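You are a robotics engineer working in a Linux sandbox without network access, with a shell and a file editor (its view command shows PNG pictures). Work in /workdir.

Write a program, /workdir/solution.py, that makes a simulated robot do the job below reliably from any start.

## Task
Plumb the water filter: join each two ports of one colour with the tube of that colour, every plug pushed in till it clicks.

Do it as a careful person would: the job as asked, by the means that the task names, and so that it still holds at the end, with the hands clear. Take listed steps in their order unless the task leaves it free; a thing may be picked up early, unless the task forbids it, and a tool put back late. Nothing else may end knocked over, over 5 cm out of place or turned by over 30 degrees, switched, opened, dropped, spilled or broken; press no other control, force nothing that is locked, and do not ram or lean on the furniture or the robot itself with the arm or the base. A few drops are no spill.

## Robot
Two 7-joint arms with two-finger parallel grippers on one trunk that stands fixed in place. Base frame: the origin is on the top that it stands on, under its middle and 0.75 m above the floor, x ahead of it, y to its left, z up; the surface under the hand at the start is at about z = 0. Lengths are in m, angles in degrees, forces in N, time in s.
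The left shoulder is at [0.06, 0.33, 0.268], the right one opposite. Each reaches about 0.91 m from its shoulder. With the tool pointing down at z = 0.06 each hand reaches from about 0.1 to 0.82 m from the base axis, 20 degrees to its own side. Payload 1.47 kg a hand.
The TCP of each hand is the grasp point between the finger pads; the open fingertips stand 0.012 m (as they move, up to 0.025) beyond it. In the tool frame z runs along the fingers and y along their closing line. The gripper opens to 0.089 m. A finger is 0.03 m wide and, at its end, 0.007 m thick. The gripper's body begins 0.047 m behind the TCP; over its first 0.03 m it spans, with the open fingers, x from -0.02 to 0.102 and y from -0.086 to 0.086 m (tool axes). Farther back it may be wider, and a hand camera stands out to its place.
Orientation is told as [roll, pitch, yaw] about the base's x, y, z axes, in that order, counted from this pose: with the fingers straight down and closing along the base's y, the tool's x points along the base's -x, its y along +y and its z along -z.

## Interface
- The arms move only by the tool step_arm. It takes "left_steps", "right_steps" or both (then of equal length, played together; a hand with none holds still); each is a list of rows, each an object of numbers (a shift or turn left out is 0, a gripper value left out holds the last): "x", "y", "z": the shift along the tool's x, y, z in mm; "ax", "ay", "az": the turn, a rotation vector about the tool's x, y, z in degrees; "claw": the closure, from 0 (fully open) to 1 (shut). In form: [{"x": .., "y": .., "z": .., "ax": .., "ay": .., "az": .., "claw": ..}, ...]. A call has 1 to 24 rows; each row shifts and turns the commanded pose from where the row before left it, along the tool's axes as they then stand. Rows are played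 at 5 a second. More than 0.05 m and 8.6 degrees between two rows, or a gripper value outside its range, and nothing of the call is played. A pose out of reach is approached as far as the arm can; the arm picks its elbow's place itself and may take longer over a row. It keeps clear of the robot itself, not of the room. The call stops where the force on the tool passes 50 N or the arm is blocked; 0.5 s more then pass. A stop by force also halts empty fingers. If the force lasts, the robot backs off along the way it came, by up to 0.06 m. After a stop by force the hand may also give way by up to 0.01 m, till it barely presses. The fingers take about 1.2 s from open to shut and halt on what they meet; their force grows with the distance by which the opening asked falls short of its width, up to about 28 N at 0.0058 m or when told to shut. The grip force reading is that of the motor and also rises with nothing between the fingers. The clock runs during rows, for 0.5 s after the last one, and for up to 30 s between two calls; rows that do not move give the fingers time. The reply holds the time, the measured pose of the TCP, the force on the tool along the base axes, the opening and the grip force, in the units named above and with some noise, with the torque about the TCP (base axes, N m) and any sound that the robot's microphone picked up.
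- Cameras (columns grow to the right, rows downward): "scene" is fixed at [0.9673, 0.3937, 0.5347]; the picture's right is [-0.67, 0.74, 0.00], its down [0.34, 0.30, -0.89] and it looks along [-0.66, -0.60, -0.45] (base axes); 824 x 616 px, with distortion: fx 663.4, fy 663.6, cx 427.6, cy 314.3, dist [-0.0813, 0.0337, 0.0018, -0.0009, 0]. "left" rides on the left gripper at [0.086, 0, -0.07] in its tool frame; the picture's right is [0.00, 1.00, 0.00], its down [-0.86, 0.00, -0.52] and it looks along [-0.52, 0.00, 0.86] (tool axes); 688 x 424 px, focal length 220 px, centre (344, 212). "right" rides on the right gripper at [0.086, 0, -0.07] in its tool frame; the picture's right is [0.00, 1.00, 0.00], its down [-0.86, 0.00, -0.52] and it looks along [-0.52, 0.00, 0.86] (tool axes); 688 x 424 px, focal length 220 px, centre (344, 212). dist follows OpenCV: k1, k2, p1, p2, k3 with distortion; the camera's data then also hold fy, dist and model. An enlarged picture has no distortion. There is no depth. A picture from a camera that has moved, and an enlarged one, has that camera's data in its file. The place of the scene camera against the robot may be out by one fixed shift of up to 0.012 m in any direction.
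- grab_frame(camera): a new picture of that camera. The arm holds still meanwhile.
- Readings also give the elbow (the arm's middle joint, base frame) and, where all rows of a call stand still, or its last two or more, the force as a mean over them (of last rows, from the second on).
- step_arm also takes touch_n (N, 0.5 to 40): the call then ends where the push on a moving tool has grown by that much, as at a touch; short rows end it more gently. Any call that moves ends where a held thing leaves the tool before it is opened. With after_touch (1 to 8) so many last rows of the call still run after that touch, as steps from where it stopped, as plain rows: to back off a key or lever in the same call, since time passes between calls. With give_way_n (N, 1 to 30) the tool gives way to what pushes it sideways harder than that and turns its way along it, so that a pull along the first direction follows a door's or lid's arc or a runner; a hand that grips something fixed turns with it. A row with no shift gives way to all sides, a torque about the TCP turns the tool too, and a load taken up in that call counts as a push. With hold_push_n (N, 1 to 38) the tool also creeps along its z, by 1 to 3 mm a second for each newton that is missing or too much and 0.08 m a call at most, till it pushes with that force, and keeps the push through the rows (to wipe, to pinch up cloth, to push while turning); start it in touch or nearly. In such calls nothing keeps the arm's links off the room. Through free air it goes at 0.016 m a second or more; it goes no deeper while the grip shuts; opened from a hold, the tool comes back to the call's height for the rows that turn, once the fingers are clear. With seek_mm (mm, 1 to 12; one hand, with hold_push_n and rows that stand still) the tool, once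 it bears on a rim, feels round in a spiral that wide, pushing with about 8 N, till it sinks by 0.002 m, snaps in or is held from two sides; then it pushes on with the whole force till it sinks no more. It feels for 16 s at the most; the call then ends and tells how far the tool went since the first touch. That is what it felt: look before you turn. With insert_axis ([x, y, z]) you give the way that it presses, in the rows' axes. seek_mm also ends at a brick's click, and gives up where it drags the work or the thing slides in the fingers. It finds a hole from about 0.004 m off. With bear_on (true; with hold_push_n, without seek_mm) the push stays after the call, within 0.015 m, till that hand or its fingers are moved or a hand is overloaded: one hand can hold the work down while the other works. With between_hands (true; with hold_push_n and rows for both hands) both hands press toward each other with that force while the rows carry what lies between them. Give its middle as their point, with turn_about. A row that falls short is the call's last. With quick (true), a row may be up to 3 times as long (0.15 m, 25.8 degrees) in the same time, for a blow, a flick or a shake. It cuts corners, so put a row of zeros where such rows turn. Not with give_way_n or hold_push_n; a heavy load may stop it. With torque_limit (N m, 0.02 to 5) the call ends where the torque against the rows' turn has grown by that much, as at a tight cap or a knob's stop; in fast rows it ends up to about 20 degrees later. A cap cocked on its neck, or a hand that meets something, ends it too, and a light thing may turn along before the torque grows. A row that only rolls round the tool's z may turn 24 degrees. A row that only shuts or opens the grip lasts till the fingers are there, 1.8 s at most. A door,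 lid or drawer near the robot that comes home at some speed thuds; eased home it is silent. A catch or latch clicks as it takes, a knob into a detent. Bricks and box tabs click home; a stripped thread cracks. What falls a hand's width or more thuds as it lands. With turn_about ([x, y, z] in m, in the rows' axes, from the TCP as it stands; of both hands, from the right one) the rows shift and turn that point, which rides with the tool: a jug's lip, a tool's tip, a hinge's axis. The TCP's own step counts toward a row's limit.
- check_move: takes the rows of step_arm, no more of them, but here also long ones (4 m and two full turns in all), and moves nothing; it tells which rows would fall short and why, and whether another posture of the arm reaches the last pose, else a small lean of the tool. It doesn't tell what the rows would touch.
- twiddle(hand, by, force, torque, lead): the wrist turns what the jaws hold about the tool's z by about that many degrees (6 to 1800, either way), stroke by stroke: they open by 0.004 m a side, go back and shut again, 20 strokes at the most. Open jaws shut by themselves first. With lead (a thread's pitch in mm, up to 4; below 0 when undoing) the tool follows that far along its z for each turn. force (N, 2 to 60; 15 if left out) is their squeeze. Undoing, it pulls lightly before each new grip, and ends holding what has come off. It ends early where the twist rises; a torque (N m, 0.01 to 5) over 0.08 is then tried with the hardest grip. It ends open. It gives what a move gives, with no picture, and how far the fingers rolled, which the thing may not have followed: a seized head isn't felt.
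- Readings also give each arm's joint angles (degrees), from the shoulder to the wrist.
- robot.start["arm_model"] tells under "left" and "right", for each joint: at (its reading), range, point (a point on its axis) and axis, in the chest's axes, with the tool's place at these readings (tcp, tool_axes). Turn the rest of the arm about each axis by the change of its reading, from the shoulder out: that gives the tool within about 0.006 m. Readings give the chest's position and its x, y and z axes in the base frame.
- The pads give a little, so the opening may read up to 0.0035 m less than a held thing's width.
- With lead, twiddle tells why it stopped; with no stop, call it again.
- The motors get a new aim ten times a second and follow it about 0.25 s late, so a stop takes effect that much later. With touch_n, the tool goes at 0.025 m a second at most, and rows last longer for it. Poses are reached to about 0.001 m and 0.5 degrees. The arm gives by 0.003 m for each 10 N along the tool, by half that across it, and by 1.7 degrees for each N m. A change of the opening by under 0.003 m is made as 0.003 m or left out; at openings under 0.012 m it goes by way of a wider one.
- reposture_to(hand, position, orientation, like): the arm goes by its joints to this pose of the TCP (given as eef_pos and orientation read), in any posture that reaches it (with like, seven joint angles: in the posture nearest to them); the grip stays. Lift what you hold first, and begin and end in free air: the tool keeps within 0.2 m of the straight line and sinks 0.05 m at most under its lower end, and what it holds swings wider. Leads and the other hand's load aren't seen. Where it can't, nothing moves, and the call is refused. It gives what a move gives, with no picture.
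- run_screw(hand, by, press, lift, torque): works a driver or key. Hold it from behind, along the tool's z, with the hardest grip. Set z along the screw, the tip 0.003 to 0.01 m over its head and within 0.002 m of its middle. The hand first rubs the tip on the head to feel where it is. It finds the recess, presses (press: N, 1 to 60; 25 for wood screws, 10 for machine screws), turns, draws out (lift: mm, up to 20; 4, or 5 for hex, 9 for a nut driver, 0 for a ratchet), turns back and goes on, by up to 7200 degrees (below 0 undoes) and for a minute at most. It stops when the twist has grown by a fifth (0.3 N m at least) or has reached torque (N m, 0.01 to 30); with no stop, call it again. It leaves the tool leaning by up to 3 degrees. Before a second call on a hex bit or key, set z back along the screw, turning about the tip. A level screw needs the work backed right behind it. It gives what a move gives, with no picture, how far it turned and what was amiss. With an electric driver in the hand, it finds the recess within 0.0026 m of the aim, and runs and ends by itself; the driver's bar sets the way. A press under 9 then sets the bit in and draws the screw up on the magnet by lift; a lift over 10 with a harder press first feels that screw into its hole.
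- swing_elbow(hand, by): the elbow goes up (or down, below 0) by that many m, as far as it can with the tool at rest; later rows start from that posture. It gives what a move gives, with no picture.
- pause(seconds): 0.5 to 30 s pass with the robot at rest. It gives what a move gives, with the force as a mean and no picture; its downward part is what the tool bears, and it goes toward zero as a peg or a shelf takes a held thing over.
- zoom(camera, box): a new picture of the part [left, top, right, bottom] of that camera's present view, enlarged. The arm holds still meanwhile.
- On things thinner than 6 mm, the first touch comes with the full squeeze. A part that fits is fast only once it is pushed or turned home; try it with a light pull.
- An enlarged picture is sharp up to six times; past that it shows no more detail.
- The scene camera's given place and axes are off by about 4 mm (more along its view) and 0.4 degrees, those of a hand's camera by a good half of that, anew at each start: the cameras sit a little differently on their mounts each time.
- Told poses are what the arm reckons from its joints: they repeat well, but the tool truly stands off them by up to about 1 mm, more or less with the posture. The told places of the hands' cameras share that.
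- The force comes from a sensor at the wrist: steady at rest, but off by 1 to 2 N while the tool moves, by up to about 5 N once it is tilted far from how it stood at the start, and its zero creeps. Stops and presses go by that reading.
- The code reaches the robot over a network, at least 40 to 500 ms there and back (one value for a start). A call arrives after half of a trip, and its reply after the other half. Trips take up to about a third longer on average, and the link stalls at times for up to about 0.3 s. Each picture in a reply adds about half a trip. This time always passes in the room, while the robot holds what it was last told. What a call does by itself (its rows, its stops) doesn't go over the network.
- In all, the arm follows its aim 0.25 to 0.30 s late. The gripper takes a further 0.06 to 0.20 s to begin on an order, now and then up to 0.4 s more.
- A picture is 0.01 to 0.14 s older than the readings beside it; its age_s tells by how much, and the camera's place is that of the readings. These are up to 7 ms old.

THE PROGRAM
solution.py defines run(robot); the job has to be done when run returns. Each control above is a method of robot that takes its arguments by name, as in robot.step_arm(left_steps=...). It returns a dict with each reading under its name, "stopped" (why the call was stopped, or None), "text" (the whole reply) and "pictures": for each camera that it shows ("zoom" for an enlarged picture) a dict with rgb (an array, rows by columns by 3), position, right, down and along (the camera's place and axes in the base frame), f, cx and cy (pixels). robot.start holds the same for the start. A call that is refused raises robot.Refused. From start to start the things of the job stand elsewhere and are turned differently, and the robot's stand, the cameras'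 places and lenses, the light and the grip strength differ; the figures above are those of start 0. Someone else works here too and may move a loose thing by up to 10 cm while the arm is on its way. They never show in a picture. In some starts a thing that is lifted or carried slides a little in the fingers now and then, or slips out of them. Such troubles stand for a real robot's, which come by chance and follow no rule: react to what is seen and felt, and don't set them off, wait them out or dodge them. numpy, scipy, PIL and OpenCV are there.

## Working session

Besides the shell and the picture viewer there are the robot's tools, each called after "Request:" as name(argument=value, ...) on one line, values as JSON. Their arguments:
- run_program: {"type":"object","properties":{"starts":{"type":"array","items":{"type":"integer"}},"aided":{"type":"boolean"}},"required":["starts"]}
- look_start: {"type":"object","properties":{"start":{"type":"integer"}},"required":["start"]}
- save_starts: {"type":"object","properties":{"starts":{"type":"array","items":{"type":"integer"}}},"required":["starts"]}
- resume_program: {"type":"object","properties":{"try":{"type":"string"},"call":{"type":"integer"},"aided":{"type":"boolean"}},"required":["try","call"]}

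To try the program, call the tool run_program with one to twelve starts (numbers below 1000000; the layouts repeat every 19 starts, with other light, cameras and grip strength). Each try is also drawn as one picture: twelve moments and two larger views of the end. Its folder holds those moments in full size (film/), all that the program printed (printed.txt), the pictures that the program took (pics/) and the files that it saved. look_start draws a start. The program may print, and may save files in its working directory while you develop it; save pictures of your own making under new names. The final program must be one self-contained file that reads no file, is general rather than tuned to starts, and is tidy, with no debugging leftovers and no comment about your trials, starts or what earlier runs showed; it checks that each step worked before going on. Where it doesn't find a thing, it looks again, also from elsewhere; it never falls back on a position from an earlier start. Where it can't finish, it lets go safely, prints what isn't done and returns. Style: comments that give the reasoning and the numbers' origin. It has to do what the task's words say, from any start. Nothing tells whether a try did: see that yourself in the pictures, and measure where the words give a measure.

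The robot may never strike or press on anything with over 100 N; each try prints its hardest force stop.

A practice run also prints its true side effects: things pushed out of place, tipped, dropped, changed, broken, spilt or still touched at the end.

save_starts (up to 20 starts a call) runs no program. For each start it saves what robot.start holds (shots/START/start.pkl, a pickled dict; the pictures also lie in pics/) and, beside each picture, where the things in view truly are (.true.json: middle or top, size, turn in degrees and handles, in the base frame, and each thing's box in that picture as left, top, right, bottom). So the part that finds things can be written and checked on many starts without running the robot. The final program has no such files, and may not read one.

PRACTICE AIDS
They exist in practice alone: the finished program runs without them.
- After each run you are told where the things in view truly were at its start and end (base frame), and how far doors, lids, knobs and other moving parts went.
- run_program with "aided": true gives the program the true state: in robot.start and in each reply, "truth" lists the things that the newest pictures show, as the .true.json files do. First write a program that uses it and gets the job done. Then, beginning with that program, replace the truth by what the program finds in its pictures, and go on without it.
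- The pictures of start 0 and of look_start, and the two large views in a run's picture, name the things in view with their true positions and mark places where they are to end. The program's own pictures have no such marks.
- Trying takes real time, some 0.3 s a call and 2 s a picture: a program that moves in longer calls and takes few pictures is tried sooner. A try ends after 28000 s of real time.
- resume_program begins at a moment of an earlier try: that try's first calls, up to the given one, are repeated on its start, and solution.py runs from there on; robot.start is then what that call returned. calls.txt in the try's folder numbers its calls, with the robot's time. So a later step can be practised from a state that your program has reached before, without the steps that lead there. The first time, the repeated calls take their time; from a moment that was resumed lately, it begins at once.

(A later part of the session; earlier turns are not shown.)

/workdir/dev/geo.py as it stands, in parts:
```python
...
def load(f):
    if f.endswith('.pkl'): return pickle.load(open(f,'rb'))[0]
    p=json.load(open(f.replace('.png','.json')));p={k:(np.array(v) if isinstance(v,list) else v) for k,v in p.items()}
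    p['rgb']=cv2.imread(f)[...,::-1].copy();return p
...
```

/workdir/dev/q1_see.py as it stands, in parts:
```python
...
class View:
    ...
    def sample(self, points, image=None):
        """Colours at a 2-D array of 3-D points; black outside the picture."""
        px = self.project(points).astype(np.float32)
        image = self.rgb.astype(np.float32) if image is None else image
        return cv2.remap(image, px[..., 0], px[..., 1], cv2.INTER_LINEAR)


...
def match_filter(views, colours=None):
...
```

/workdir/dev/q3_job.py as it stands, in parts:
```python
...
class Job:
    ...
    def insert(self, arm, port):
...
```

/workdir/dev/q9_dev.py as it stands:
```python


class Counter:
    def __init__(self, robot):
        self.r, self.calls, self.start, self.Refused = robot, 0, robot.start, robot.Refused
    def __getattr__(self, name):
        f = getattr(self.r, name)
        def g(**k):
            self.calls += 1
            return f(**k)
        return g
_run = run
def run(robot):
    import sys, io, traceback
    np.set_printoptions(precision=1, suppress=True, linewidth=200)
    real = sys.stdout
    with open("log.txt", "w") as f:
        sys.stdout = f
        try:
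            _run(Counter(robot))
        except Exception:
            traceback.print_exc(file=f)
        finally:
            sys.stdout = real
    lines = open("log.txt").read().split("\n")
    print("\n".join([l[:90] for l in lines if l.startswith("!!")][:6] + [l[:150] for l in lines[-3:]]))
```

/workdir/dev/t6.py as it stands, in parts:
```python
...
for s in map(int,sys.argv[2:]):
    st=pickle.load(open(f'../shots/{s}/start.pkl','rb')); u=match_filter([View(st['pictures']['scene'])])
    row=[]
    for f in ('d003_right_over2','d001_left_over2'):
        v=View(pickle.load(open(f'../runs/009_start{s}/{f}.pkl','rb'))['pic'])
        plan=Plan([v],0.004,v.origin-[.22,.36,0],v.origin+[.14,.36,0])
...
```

View /tmp/m104.png

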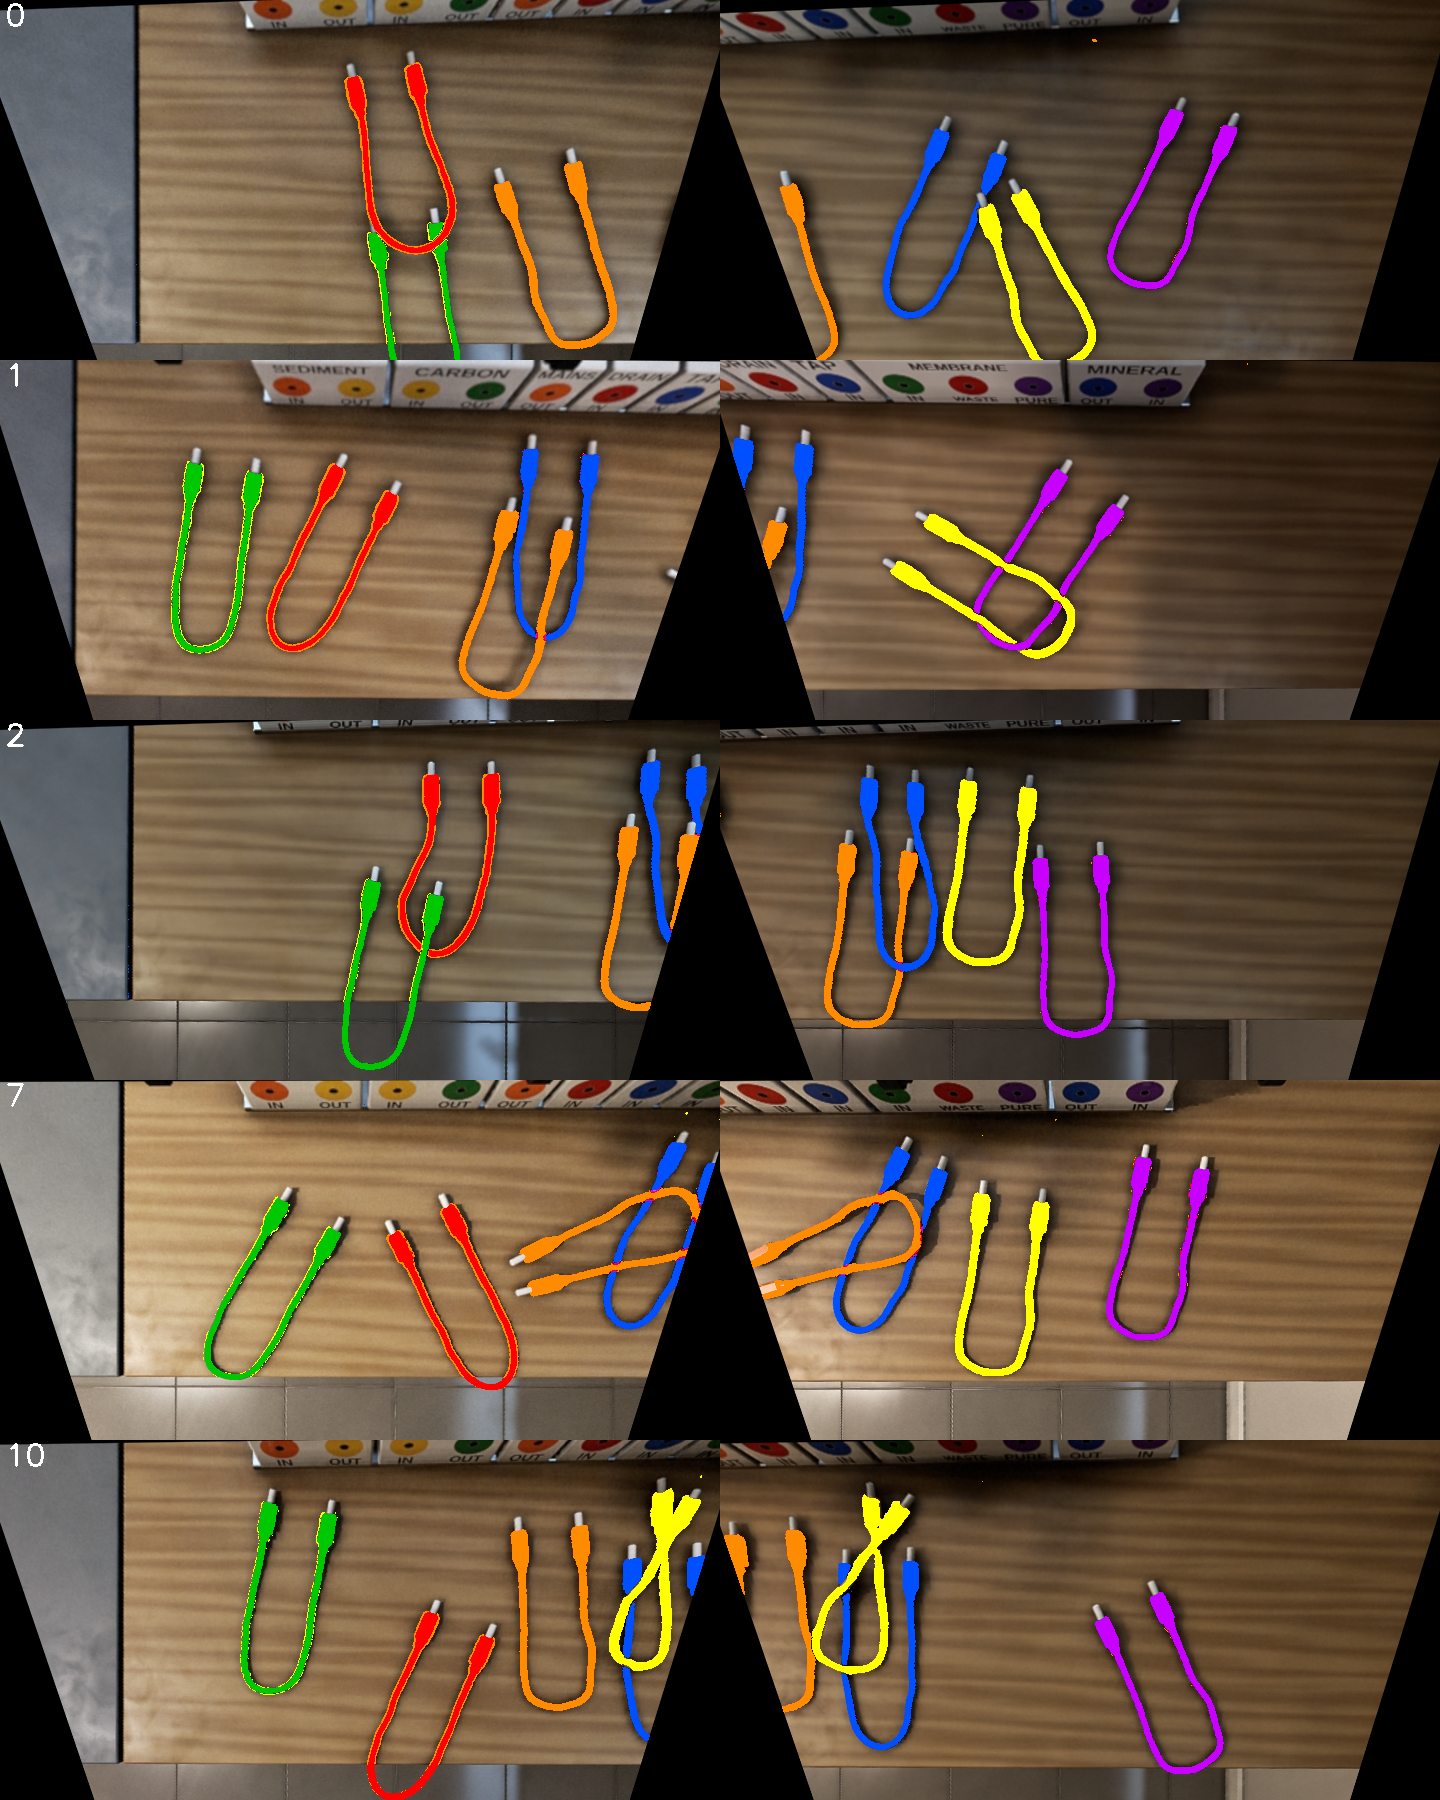

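```bash
cd /workdir; python3 - <<'E'
import pickle,cv2,sys,numpy as np
sys.path.insert(0,'dev')
from q1_see import *
ims=[]
for s in (0,1,2,6,7,10,11,13,14,16,17,18):
    st=pickle.load(open(f'shots/{s}/start.pkl','rb')); u=match_filter([View(st['pictures']['scene'])])
    d,a=np.meshgrid(np.arange(-0.1,0.36,0.004),np.arange(-0.9,0.9,0.004),indexing='ij')
    pts=u.middle*[1,1,0]+d[...,None]*u.out+a[...,None]*u.along
    vs=[View(pickle.load(open(f'runs/009_start{s}/{f}.pkl','rb'))['pic']) for f in ('d002_right_over','d000_left_over')]
    im=np.where((a<0)[...,None],vs[0].sample(pts),vs[1].sample(pts)); im=(255*(im/255)**0.6).astype(np.uint8)[...,::-1].copy()
    for k in np.arange(-.8,.81,.1): cv2.line(im,(int((k+.9)/.004),105),(int((k+.9)/.004),115),(0,255,255))
    cv2.putText(im,f'{s} y={u.middle[1]:.2f}',(5,15),0,.5,(0,255,255)); ims.append(im)
cv2.imwrite('/tmp/m107.png',np.vstack([np.hstack(ims[i:i+3]) for i in range(0,12,3)]+[cv2.resize(np.hstack([cv2.imread(f'shots/{s}/pics/000_scene.png') for s in (10,15,9)]),(1350,336))]))
E
```

```text
(no output)
```

View /tmp/m107.png

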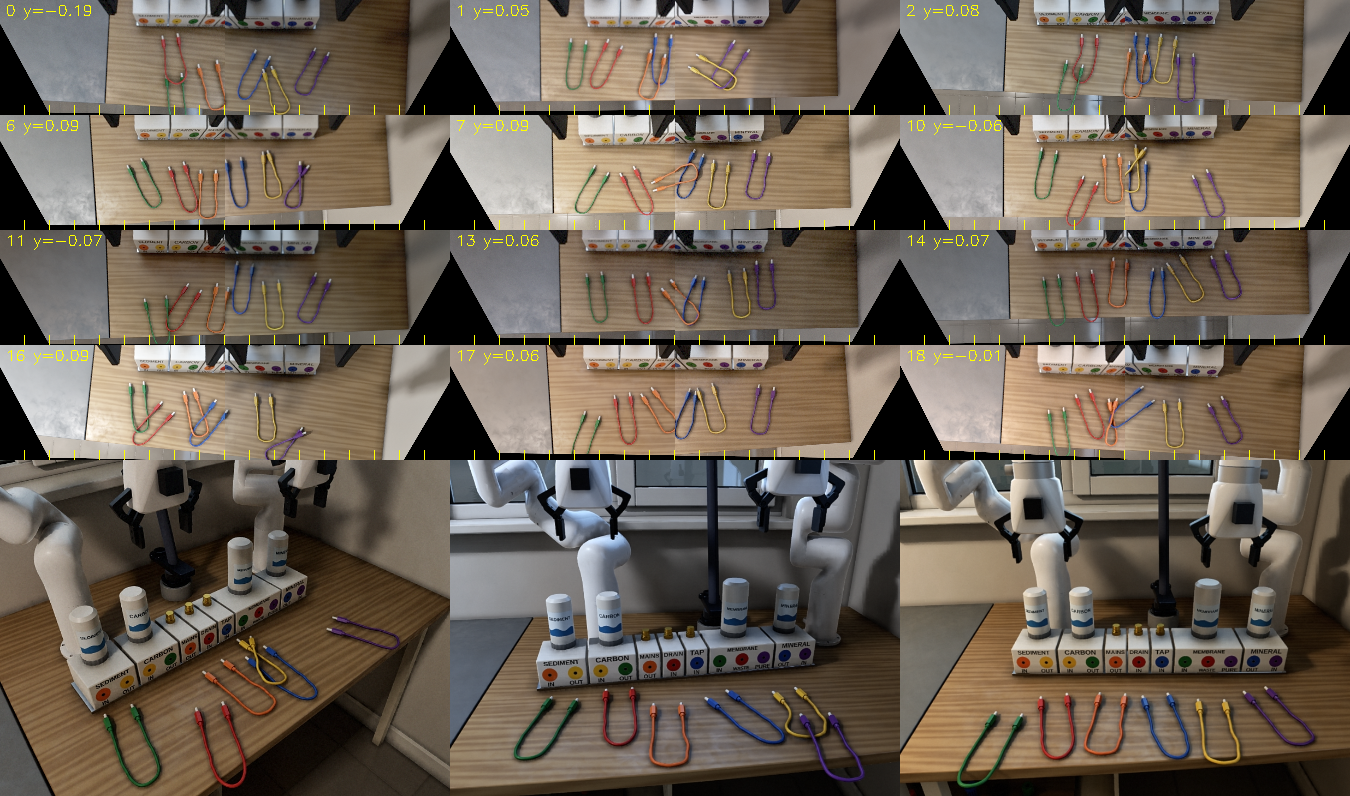

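```bash
cd /workdir && ls dev && cat dev/build.sh && wc -l dev/q*.py dev/g3.py && cat dev/q1_see.py
```

```text
base0.py
build.sh
c1.py
c2.py
d1.py
d2.py
e1.py
e2.py
e3.py
e4.py
e5.py
g1.py
g2.py
g3.py
geo.py
lay.py
mont.py
p1_core.py
p2_arm.py
q1_see.py
q2_arm.py
q3_job.py
q9_dev.py
t1.py
t2.py
t3.py
t4.py
t5.py
t6.py
top.py
v1.py
cd /workdir/dev; cat q1_see.py q2_arm.py q3_job.py q9_dev.py > ../solution.py; python3 -m py_compile ../solution.py
  352 dev/q1_see.py
  132 dev/q2_arm.py
  360 dev/q3_job.py
   26 dev/q9_dev.py
   76 dev/g3.py
  946 total
import numpy as np
import cv2
from scipy.optimize import least_squares, linear_sum_assignment
from scipy.spatial.transform import Rotation

UP = np.array([0.0, 0.0, 1.0])
PORTS = 12
PORT_PITCH = 0.058
PORT_Z = 0.041
DISC_R = 0.017
FULL_GAP = 0.0889
WOOD = np.array([0.425, 0.333, 0.242], np.float32)
HUES = {"red": (-22, 8.5), "orange": (8.5, 28.5), "yellow": (28.5, 70), "green": (85, 175), "blue": (203, 243),
        "purple": (250, 310)}
COLOURS = list(HUES)
WHITE = len(COLOURS)
STEM, STEM_R = 0.015, 0.00315
BODY, BODY_R = 0.028, 0.007
COLLAR, COLLAR_R = 0.006, 0.0045
TUBE_R = 0.0028
REST_Z = 0.0068


def heading(angle):
    """Level unit vector, `angle` degrees from the base's x."""
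    angle = np.radians(angle)
    return np.stack([np.cos(angle), np.sin(angle), np.zeros_like(angle)], -1)


def angle_of(v):
    return float(np.degrees(np.arctan2(v[1], v[0])))


def wrap(angle):
    return (angle + 180.0) % 360.0 - 180.0


def ramp(x, low, high):
    return np.clip((x - low) / (high - low), 0, 1)


def tool_axes(angle, lean):
    """Fingers down, the camera's side towards `angle`, the wrist leaning that way by `lean`."""
    return Rotation.from_euler("yz", [lean, angle], degrees=True).as_matrix() @ np.diag([1.0, -1.0, -1.0])


def saturation(rgb):
    top = rgb.max(-1)
    return (top - rgb.min(-1)) / (top + 12.0)


def wood_balance(rgb):
    pixels = cv2.blur(rgb, (5, 5))[::5, ::5].reshape(-1, 3).astype(np.float32)
    red, green, blue = pixels.T
    brown = pixels[(red > 30) & (red > 1.1 * green) & (green > 1.15 * blue)]
    return WOOD / np.median(brown / brown.sum(1, keepdims=True), 0) if len(brown) > 200 else np.ones(3, np.float32)


class View:
    def __init__(self, picture, fix=np.zeros(6), balance=None):
        self.picture = picture
        self.rgb = np.asarray(picture["rgb"])
        self.told = np.array([picture["right"], picture["down"], picture["along"]], float).T
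        self.focal = np.array([picture["f"], picture.get("fy", picture["f"])], float)
        self.centre = np.array([picture["cx"], picture["cy"]], float) - 0.5
        self.dist = np.array(picture["dist"], float) if "dist" in picture else None
        self.balance = wood_balance(self.rgb) if balance is None else balance
        self.correct(fix)
        self.labels = self.classify()

    def correct(self, fix):
        self.origin = np.array(self.picture["position"], float) + self.told @ fix[:3]
        self.axes = self.told @ Rotation.from_rotvec(fix[3:]).as_matrix()

    def classify(self):
        rgb = cv2.GaussianBlur(self.rgb.astype(np.float32), (0, 0), 0.8) * self.balance
        sat = saturation(rgb)
        hue = (cv2.cvtColor(rgb / 255, cv2.COLOR_RGB2HSV)[..., 0] + 35) % 360 - 35
        hue -= ramp(sat, 0.45, 0.65) * (rgb.max(-1) - 140) / 30
        tint = (hue - 28.5) * sat
        vivid = ramp(sat, 0.22, 0.34) * ramp(rgb.max(-1), 10, 20) * (ramp(tint, -3.3, -5.5) + ramp(tint, 3.5, 6))
        layers = [vivid * ramp(hue, low - 2, low + 2) * ramp(hue, high + 2, high - 2) for low, high in HUES.values()]
        palest = rgb.min(-1)
        window = 2 * int(0.015 * self.focal[0] / self.origin[2]) + 3
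        around = cv2.medianBlur(np.clip(palest, 0, 255).astype(np.uint8), min(window, 255))
        layers.append(ramp(palest / (around + 8.0), 1.1, 1.4) * ramp(sat, 0.4, 0.28))
        return np.stack(layers).astype(np.float32)

    def project(self, points):
        local = (np.asarray(points) - self.origin) @ self.axes
        xy = local[..., :2] / np.maximum(local[..., 2:], 1e-3)
        if self.dist is not None:
            k1, k2, p1, p2, _ = self.dist
            xy = np.clip(xy, -1.2, 1.2)
            x, y = xy[..., 0], xy[..., 1]
            r2 = x * x + y * y
            gain = 1 + k1 * r2 + k2 * r2 * r2
            xy = np.stack([x * gain + 2 * p1 * x * y + p2 * (r2 + 2 * x * x),
                           y * gain + 2 * p2 * x * y + p1 * (r2 + 2 * y * y)], -1)
        return xy * self.focal + self.centre

    def rays(self, pixels):
        xy = (np.asarray(pixels, float) - self.centre) / self.focal
        return np.concatenate([xy, np.ones_like(xy[..., :1])], -1) @ self.axes.T

    def on_plane(self, pixels, point, normal):
        rays = self.rays(pixels)
        return self.origin + rays * (((point - self.origin) @ normal) / (rays @ normal))[..., None]

    def sample(self, points, image=None):
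        """Colours at a 2-D array of 3-D points; black outside the picture."""
        px = self.project(points).astype(np.float32)
        image = self.rgb.astype(np.float32) if image is None else image
        return cv2.remap(image, px[..., 0], px[..., 1], cv2.INTER_LINEAR)


class Plan:
    """The labels of a view, laid out on a level plane."""

    def __init__(self, views, height, low, high, cell=0.001):
        self.low, self.cell, self.height = np.array(low[:2]), cell, height
        x, y = np.meshgrid(np.arange(low[0], high[0], cell), np.arange(low[1], high[1], cell), indexing="ij")
        self.points = np.stack([x, y, np.full_like(x, height)], -1)
        self.layers = 0
        for view in views:
            px = view.project(self.points).astype(np.float32)
            self.layers += np.stack([cv2.remap(layer, px, None, cv2.INTER_LINEAR) for layer in view.labels]) / len(views)

    def at(self, layer, points):
        cells = np.rint((points[..., :2] - self.low) / self.cell).astype(int)
        cells = np.clip(cells, 0, np.array(layer.shape) - 1)
        return layer[cells[..., 0], cells[..., 1]]


class Plug:
    def __init__(self, colour, middle, angle, pitch=0.0, score=0.0):
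        self.colour, self.middle, self.angle, self.pitch, self.score = colour, np.array(middle), angle, pitch, score

    @property
    def back(self):
        return heading(self.angle) * np.cos(np.radians(self.pitch)) + UP * np.sin(np.radians(self.pitch))

    @property
    def tip(self):
        return self.middle - self.back * (BODY / 2 + STEM)


def spots(along, across):
    return np.array([(a, b) for a in along for b in across]) / 1000


def find_plugs(plan, colour):
    paint, white = plan.layers[colour], plan.layers[WHITE]
    thick = cv2.GaussianBlur(paint, (0, 0), 0.004 / plan.cell)
    middles = plan.points[::2, ::2][thick[::2, ::2] > 0.5]
    if not len(middles):
        return []
    paint, white = (cv2.GaussianBlur(layer, (0, 0), 1.0) for layer in (paint, white))
    angles = np.arange(-180, 180, 5.0)

    def mean(layer, offsets):
        offsets = offsets[:, :1, None] * heading(angles) + offsets[:, 1:, None] * heading(angles + 90)
        return sum(plan.at(layer, middles[:, None] + offset) for offset in offsets) / len(offsets)

    body = mean(paint, spots((-12, -6, 0, 6, 12), (-5, 0, 5)))
    beside = mean(paint, np.r_[spots((-10, 0, 10), (-11, 11)), spots((-19, 25), (-6.5, 6.5))])
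    tube = mean(paint, spots((19, 26, 33), (0,)))
    stem = mean(white, spots((-19, -22, -25), (0,))) - mean(white, np.r_[spots((-22,), (-7, 7)), spots((-35,), (0,))])
    score = 0.55 * body - 0.2 * beside + 0.15 * tube + 0.3 * np.maximum(stem, 0)
    plugs = []
    while len(plugs) < 4 and score.max() > 0.5:
        index, turn = np.unravel_index(score.argmax(), score.shape)
        plug = Plug(colour, middles[index], angles[turn], score=float(score.max()))
        plugs.append(plug)
        tips = middles[:, None] - heading(angles) * (BODY / 2 + STEM / 2)
        score[np.linalg.norm(tips - plug.middle + plug.back * (BODY / 2 + STEM / 2), axis=-1) < 0.009] = 0
        offset = middles - plug.middle
        score[(np.abs(offset @ plug.back) < 0.024) & (np.abs(offset @ heading(plug.angle + 90)) < 0.006)] = 0
    return plugs


def coverage(view, plug, part, pixels, soft):
    start, end, radius = part
    side = heading(plug.angle + 90)
    ring = radius * heading(np.arange(0.0, 360, 22.5))[:, :2] @ np.array([side, np.cross(plug.back, side)])
    corners = view.project(np.concatenate([plug.middle + plug.back * station + ring for station in (start, end)]))
    hull = corners[cv2.convexHull(corners.astype(np.float32), returnPoints=False)[:, 0]]
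    edges = np.roll(hull, -1, 0) - hull
    normals = edges[:, ::-1] * [1, -1] / np.linalg.norm(edges, axis=1, keepdims=True)
    return ramp(((hull * normals).sum(1) - pixels @ normals.T).min(1), -soft, soft)


PARTS = ((-BODY / 2 - STEM, -BODY / 2, STEM_R), (-BODY / 2, BODY / 2, BODY_R),
         (BODY / 2, BODY / 2 + COLLAR, COLLAR_R), (BODY / 2, BODY / 2 + 0.03, TUBE_R))


def fit_plug(views, guess, prior):
    def build(p):
        return Plug(guess.colour, guess.middle + p[:3] / 1000, guess.angle + p[3], guess.pitch + p[4])

    def residuals(p):
        plug, parts = build(p), [np.ravel(prior(build(p)))]
        for view, pixels, soft, paint, white, weight in samples:
            stem, *rest = (coverage(view, plug, part, pixels, soft) for part in PARTS)
            painted = np.max(rest, 0)
            parts += [(painted - paint) * weight, (stem * (1 - painted) - white) * weight]
        return np.concatenate(parts)

    p = np.zeros(5)
    for blur in (0.002, 0.001, 0.0005):
        plug, samples = build(p), []
        for view in views:
            scale = view.focal[0] / ((plug.middle - view.origin) @ view.axes[:, 2])
            reach = np.arange(-0.045, 0.045, blur) * scale
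            pixels = (view.project(plug.middle) + np.stack(np.meshgrid(reach, reach), -1)).reshape(-1, 2)
            near = np.max([coverage(view, plug, part, pixels, 4 * blur * scale) for part in PARTS[:3]], 0) > 0
            pixels = pixels[near & (pixels > 0).all(1) & (pixels < np.array(view.rgb.shape[1::-1]) - 1).all(1)]
            column, row = np.rint(pixels).astype(int).T
            paint, white = view.labels[guess.colour], view.labels[WHITE]
            known = 1 - np.clip(view.labels[:WHITE].sum(0) - paint, 0, 1)
            paint, white, known = (cv2.GaussianBlur(layer, (0, 0), blur * scale * 0.7)[row, column]
                                   for layer in (paint, white, known))
            samples.append((view, np.rint(pixels), 1.3 * blur * scale, paint, white, known * blur / 0.001))
        p = least_squares(residuals, p, diff_step=None, x_scale=[1, 1, 1, 3, 3], ftol=1e-3, xtol=1e-3, max_nfev=25).x
    plug = build(p)
    matches = []
    for view, pixels, soft, paint, white, weight in samples:
        stem, body = (coverage(view, plug, part, pixels, soft) for part in PARTS[:2])
        matches.append([body @ paint / (body.sum() + 1), (stem * (1 - body)) @ white / (stem @ (1 - body) + 1)])
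    plug.seen = np.min(matches, 0)
    return plug


def find_tip(view, plug):
    """Shift of the stem's tip, across the line of sight, from where `plug` has it; and how well it matched."""
    depth = (plug.tip - view.origin) @ view.axes[:, 2]
    scale = view.focal[0] / depth
    half, search = int(0.008 * scale), int(0.009 * scale)
    centre = np.rint(view.project(plug.tip)).astype(int)
    steps = np.arange(-half, half + 1)
    pixels = (centre + np.stack(np.meshgrid(steps, steps), -1)).reshape(-1, 2)
    band = coverage(view, plug, PARTS[0], pixels, 0.0016 * scale)
    front = (pixels - centre) @ (view.project(plug.tip) - view.project(plug.middle)) > 0
    inside, outside = (band > 0.5) & (band < 1) & front, (band < 0.5) & (band > 0) & front
    kernel = (inside / inside.sum() - outside / outside.sum()).reshape(len(steps), -1).astype(np.float32)
    thin = cv2.getStructuringElement(cv2.MORPH_ELLIPSE, (int(0.002 * scale) | 1,) * 2)
    white = cv2.morphologyEx(view.labels[WHITE], cv2.MORPH_OPEN, thin)
    patch = cv2.getRectSubPix(white, (2 * (half + search) + 1,) * 2, tuple(map(float, centre)))
    _, match, _, corner = cv2.minMaxLoc(cv2.matchTemplate(patch, kernel, cv2.TM_CCORR))
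    return view.axes[:, :2] @ (np.array(corner) - search) / scale, match


class Filter:
    def __init__(self, x, y, angle, z=PORT_Z):
        self.middle, self.angle = np.array([x, y, z]), angle
        self.out, self.along = heading(angle), heading(angle + 90)

    def port(self, index):
        return self.middle + (np.asarray(index)[..., None] - (PORTS - 1) / 2) * PORT_PITCH * self.along

    def place(self, out, along, z):
        return (self.middle + out * self.out + along * self.along) * [1, 1, 0] + z * UP

    def local(self, point):
        return (point - self.middle) @ self.out, (point - self.middle) @ self.along


def match_filter(views, colours=None):
    plans = [Plan([view], PORT_Z, (0.0, -0.8), (0.7, 0.8), 0.002) for view in views]
    layers = np.max([plan.layers[:WHITE] for plan in plans], 0)
    layers = np.array([cv2.GaussianBlur(layer, (0, 0), 3) for layer in layers])
    anything = layers.sum(0)
    middles = plans[0].points[75:250:2, 225:575:2]
    best = 0.0, None
    for angle in np.arange(-30, 30.1, 1.0):
        row = Filter(0, 0, angle)
        score = sum(plans[0].at(anything if colours is None else layers[colours[i]], middles + row.port(i))
                    - 0.5 * plans[0].at(anything, middles + row.port(i + 0.5)) for i in range(PORTS)) / PORTS
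        if score.max() > best[0]:
            best = score.max(), Filter(*middles[np.unravel_index(score.argmax(), score.shape)][:2], angle)
    match_filter.score = best[0]
    return best[1] if best[0] > 0.3 else None


def disc_colours(view, unit):
    ring = 0.011 * heading(np.arange(0.0, 360, 30))[:, :2] @ np.array([unit.along, UP])
    points = unit.port(np.arange(PORTS))[:, None] + ring
    return np.array([view.sample(points, layer).mean(1) for layer in view.labels[:WHITE]]).T


def read_colours(views, unit):
    votes = sum(disc_colours(view, unit) for view in views)
    _, slots = linear_sum_assignment(-np.repeat(votes, 2, axis=1))
    read_colours.v = votes[np.arange(PORTS), slots // 2]
    return slots // 2


def disc_centre(view, guess, along):
    """Pixel of the centre of the disc that lies within 20 mm of `guess` on the face, else None."""
    cell, half = 0.0005, 90
    steps = np.arange(-half, half + 1) * cell
    patch = view.sample(guess + steps[None, :, None] * along + steps[:, None, None] * UP)
    sat = cv2.GaussianBlur(saturation(patch), (0, 0), 1.0)
    radius = DISC_R / cell
    r = np.hypot(*np.mgrid[-44:45, -44:45])
    inside, outside = (r > radius - 9) & (r < radius - 2), (r > radius + 2) & (r < radius + 9)
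    kernel = (inside / inside.sum() - outside / outside.sum()).astype(np.float32)
    response = cv2.matchTemplate(sat, kernel, cv2.TM_CCORR)
    _, contrast, _, corner = cv2.minMaxLoc(response)
    if contrast < 0.15:
        return None
    centre = np.array(corner) + 44.0
    turn = np.linspace(0, 2 * np.pi, 72, endpoint=False)
    spokes = np.stack([np.cos(turn), np.sin(turn)], -1)
    radii = radius + np.arange(-8, 8.01, 0.25)
    grid = (centre + spokes[:, None] * radii[:, None]).astype(np.float32)
    colours = cv2.remap(patch, grid[..., 0], grid[..., 1], cv2.INTER_LINEAR)
    inner, outer = colours[:, :10].mean(1), colours[:, -10:].mean(1)
    clear = (saturation(inner) - saturation(outer) > 0.6 * contrast) & (outer.min(-1) > 1.5 * inner.min(-1) + 8)
    if clear.sum() < 30:
        return None
    step = outer - inner
    share = np.einsum("srk,sk->sr", colours - inner[:, None], step) / ((step ** 2).sum(-1)[:, None] + 1e-6)
    edge = radii[0] + 0.25 * (np.clip(1 - share, 0, 1).sum(1) - 0.5)
    terms = np.c_[spokes, np.ones(len(spokes))][clear]
    fit = least_squares(lambda p: terms @ p - edge[clear], [0, 0, radius], loss="cauchy", f_scale=0.4)
    good = np.abs(fit.fun) < 1.0
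    if good.sum() < 30 or np.linalg.norm(spokes[clear][good].mean(0)) > 0.55 or abs(fit.x[2] - radius) > 3:
        return None
    shift = (centre + fit.x[:2] - half) * cell
    return view.project(guess + shift[0] * along + shift[1] * UP)


def see_ports(view, unit, colours):
    """{port index: pixel} of the discs that this view shows clearly, in their own colours."""
    seen = {}
    shares = disc_colours(view, unit)
    for index in range(PORTS):
        place = unit.port(index)
        ray = view.origin - place
        if shares[index, colours[index]] > 0.25 and ray @ unit.out > 0.35 * np.linalg.norm(ray):
            pixel = disc_centre(view, place, unit.along)
            if pixel is not None:
                seen[index] = pixel
    return seen


def disc_errors(view, unit, seen):
    """How far, in mm across the line of sight, each seen disc is from where `unit` has it."""
    places = unit.port(list(seen))
    depth = (places - view.origin) @ view.axes[:, 2]
    return ((view.project(places) - list(seen.values())) / view.focal * depth[:, None]).ravel() * 1000
```

```bash
cd /workdir && cat dev/q2_arm.py && cat dev/q9_dev.py
```

```text
class Blocked(Exception):
    """A move ended short of its goal."""


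class Arm:
    def __init__(self, rig, name):
        self.rig, self.robot, self.state, self.name = rig, rig.robot, rig.state, name
        robot = rig.robot
        self.side = 1 if name == "left" else -1
        model = robot.start["arm_model"][name]
        self.shoulder = np.array(model["point"][0], float) + robot.start["chest position"]
        self.fix, self.balance = np.zeros(6), None
        self.angle = self.bearing(self.position) + np.sign(model["axis"][6][2]) * self.read("joint angles")[6]
        self.adopt_measured_pose()

    def read(self, key):
        return np.array(self.state[f"{self.name}_{key}"], float)

    @property
    def position(self):
        return self.read("eef_pos")

    @property
    def axes(self):
        turn = Rotation.from_euler("xyz", self.read("orientation"), degrees=True)
        return turn.as_matrix() @ np.diag([-1.0, 1.0, -1.0])

    def bearing(self, point):
        return angle_of(point - self.shoulder)

    def adopt_measured_pose(self):
        self.aim, self.aim_axes = self.position, self.axes
        self.angle += wrap(angle_of(self.aim_axes[:, 0]) - self.angle)
        self.lean = float(np.degrees(np.arcsin(-self.aim_axes[2, 0])))

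    def rows(self, path, step=0.048, turn=8.0):
        """Rows that take the commanded pose through the waypoints (position, angle, lean)."""
        rows, last, point, axes = [], np.r_[self.aim, self.angle, self.lean], self.aim, self.aim_axes
        for waypoint in path:
            goal = np.hstack(waypoint)
            count = np.ceil(max(np.linalg.norm((goal - last)[:3]) / step, np.linalg.norm((goal - last)[3:]) / turn))
            for pose in np.linspace(last, goal, max(int(count), 1) + 1)[1:]:
                shift = axes.T @ (pose[:3] - point) * 1000
                spin = Rotation.from_matrix(axes.T @ tool_axes(*pose[3:])).as_rotvec(degrees=True)
                rows.append(dict(zip(("x", "y", "z", "ax", "ay", "az"), map(float, [*shift, *spin]))))
                point, axes = pose[:3], tool_axes(*pose[3:])
            last = goal
        return rows

    def plan(self, path, step=0.048):
        rows = self.rows(path, step)
        self.aim, self.angle, self.lean = path[-1]
        self.aim_axes = tool_axes(self.angle, self.lean)
        return rows

    def reaches(self, *path):
        reply = self.robot.check_move(**{f"{self.name}_steps": self.rows(path, 0.2, 45.0)})
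        return "short" not in reply["text"]

    @property
    def force(self):
        return self.read("mean force" if f"{self.name}_mean force" in self.state else "ft_force")

    def move(self, *path, step=0.048):
        self.rig.move({self: path}, step)

    def shifted(self, shift):
        return self.aim + shift, self.angle, self.lean

    def feel(self, shift, step, force):
        """A guarded straight move; True if it ended at a touch."""
        return not self.rig.play({self: self.plan([self.shifted(shift)], step)}, touch_n=force)

    def lean_on(self, shift):
        """A small step while in contact; gives the force on the tool once it stands still."""
        if not self.rig.play({self: self.plan([self.shifted(shift)]) + [{}, {}]}):
            raise Blocked(self.state["stopped"])
        return self.force

    def grip(self, gap):
        self.rig.play({self: [{"claw": float(1 - gap / FULL_GAP)}]})

    def look(self, box=None):
        if box is None:
            reply = self.robot.grab_frame(camera=self.name)
        else:
            reply = self.robot.zoom(camera=self.name, box=list(box))
        return View(next(iter(reply["pictures"].values())), self.fix, self.balance)


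class Rig:
    """Both arms and their latest readings."""

    def __init__(self, robot):
        self.robot, self.state = robot, dict(robot.start)
        self.arms = [Arm(self, name) for name in ("left", "right")]

    def play(self, rows, **options):
        """Plays each arm's rows, 24 to a call; False if a call was stopped."""
        count = max(map(len, rows.values()))
        for first in range(0, count, 24):
            steps = {f"{arm.name}_steps": (own + [{}] * count)[first:min(first + 24, count)] for arm, own in rows.items()}
            reply = self.robot.step_arm(**steps, **options)
            self.state.clear()
            self.state.update(reply)
            if reply["stopped"]:
                if "changed by" not in reply["stopped"]: log("   STOP", reply["stopped"])
                for arm in self.arms:
                    arm.adopt_measured_pose()
                return False
        return True

    def move(self, paths, step=0.048):
        for _ in range(3):
            if not self.play({arm: arm.plan(path, step) + [{}] for arm, path in paths.items()}):
                if "left the tool" in self.state["stopped"] and all(arm.read("finger_gap") > 0.018 for arm in paths):
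                    continue
                raise Blocked(self.state["stopped"])
            short = [arm for arm in paths if np.linalg.norm(arm.position - arm.aim) > 0.006]
            if not short:
                return
            log("   short", [(arm.name, np.round((arm.position - arm.aim) * 1000), arm.force) for arm in short])
            if any(np.linalg.norm(arm.force) > 6 for arm in short):
                raise Blocked("something is in the way")
            self.play({arm: [{}, {}] for arm in short})
            for arm in short:
                if np.linalg.norm(arm.position - arm.aim) > 0.006:
                    arm.adopt_measured_pose()
            paths = {arm: paths[arm][-1:] for arm in short}
        raise Blocked("the pose is out of reach")


class Counter:
    def __init__(self, robot):
        self.r, self.calls, self.start, self.Refused = robot, 0, robot.start, robot.Refused
    def __getattr__(self, name):
        f = getattr(self.r, name)
        def g(**k):
            self.calls += 1
            return f(**k)
        return g
_run = run
def run(robot):
    import sys, io, traceback
    np.set_printoptions(precision=1, suppress=True, linewidth=200)
    real = sys.stdout
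    with open("log.txt", "w") as f:
        sys.stdout = f
        try:
            _run(Counter(robot))
        except Exception:
            traceback.print_exc(file=f)
        finally:
            sys.stdout = real
    lines = open("log.txt").read().split("\n")
    print("\n".join([l[:90] for l in lines if l.startswith("!!")][:6] + [l[:150] for l in lines[-3:]]))
```

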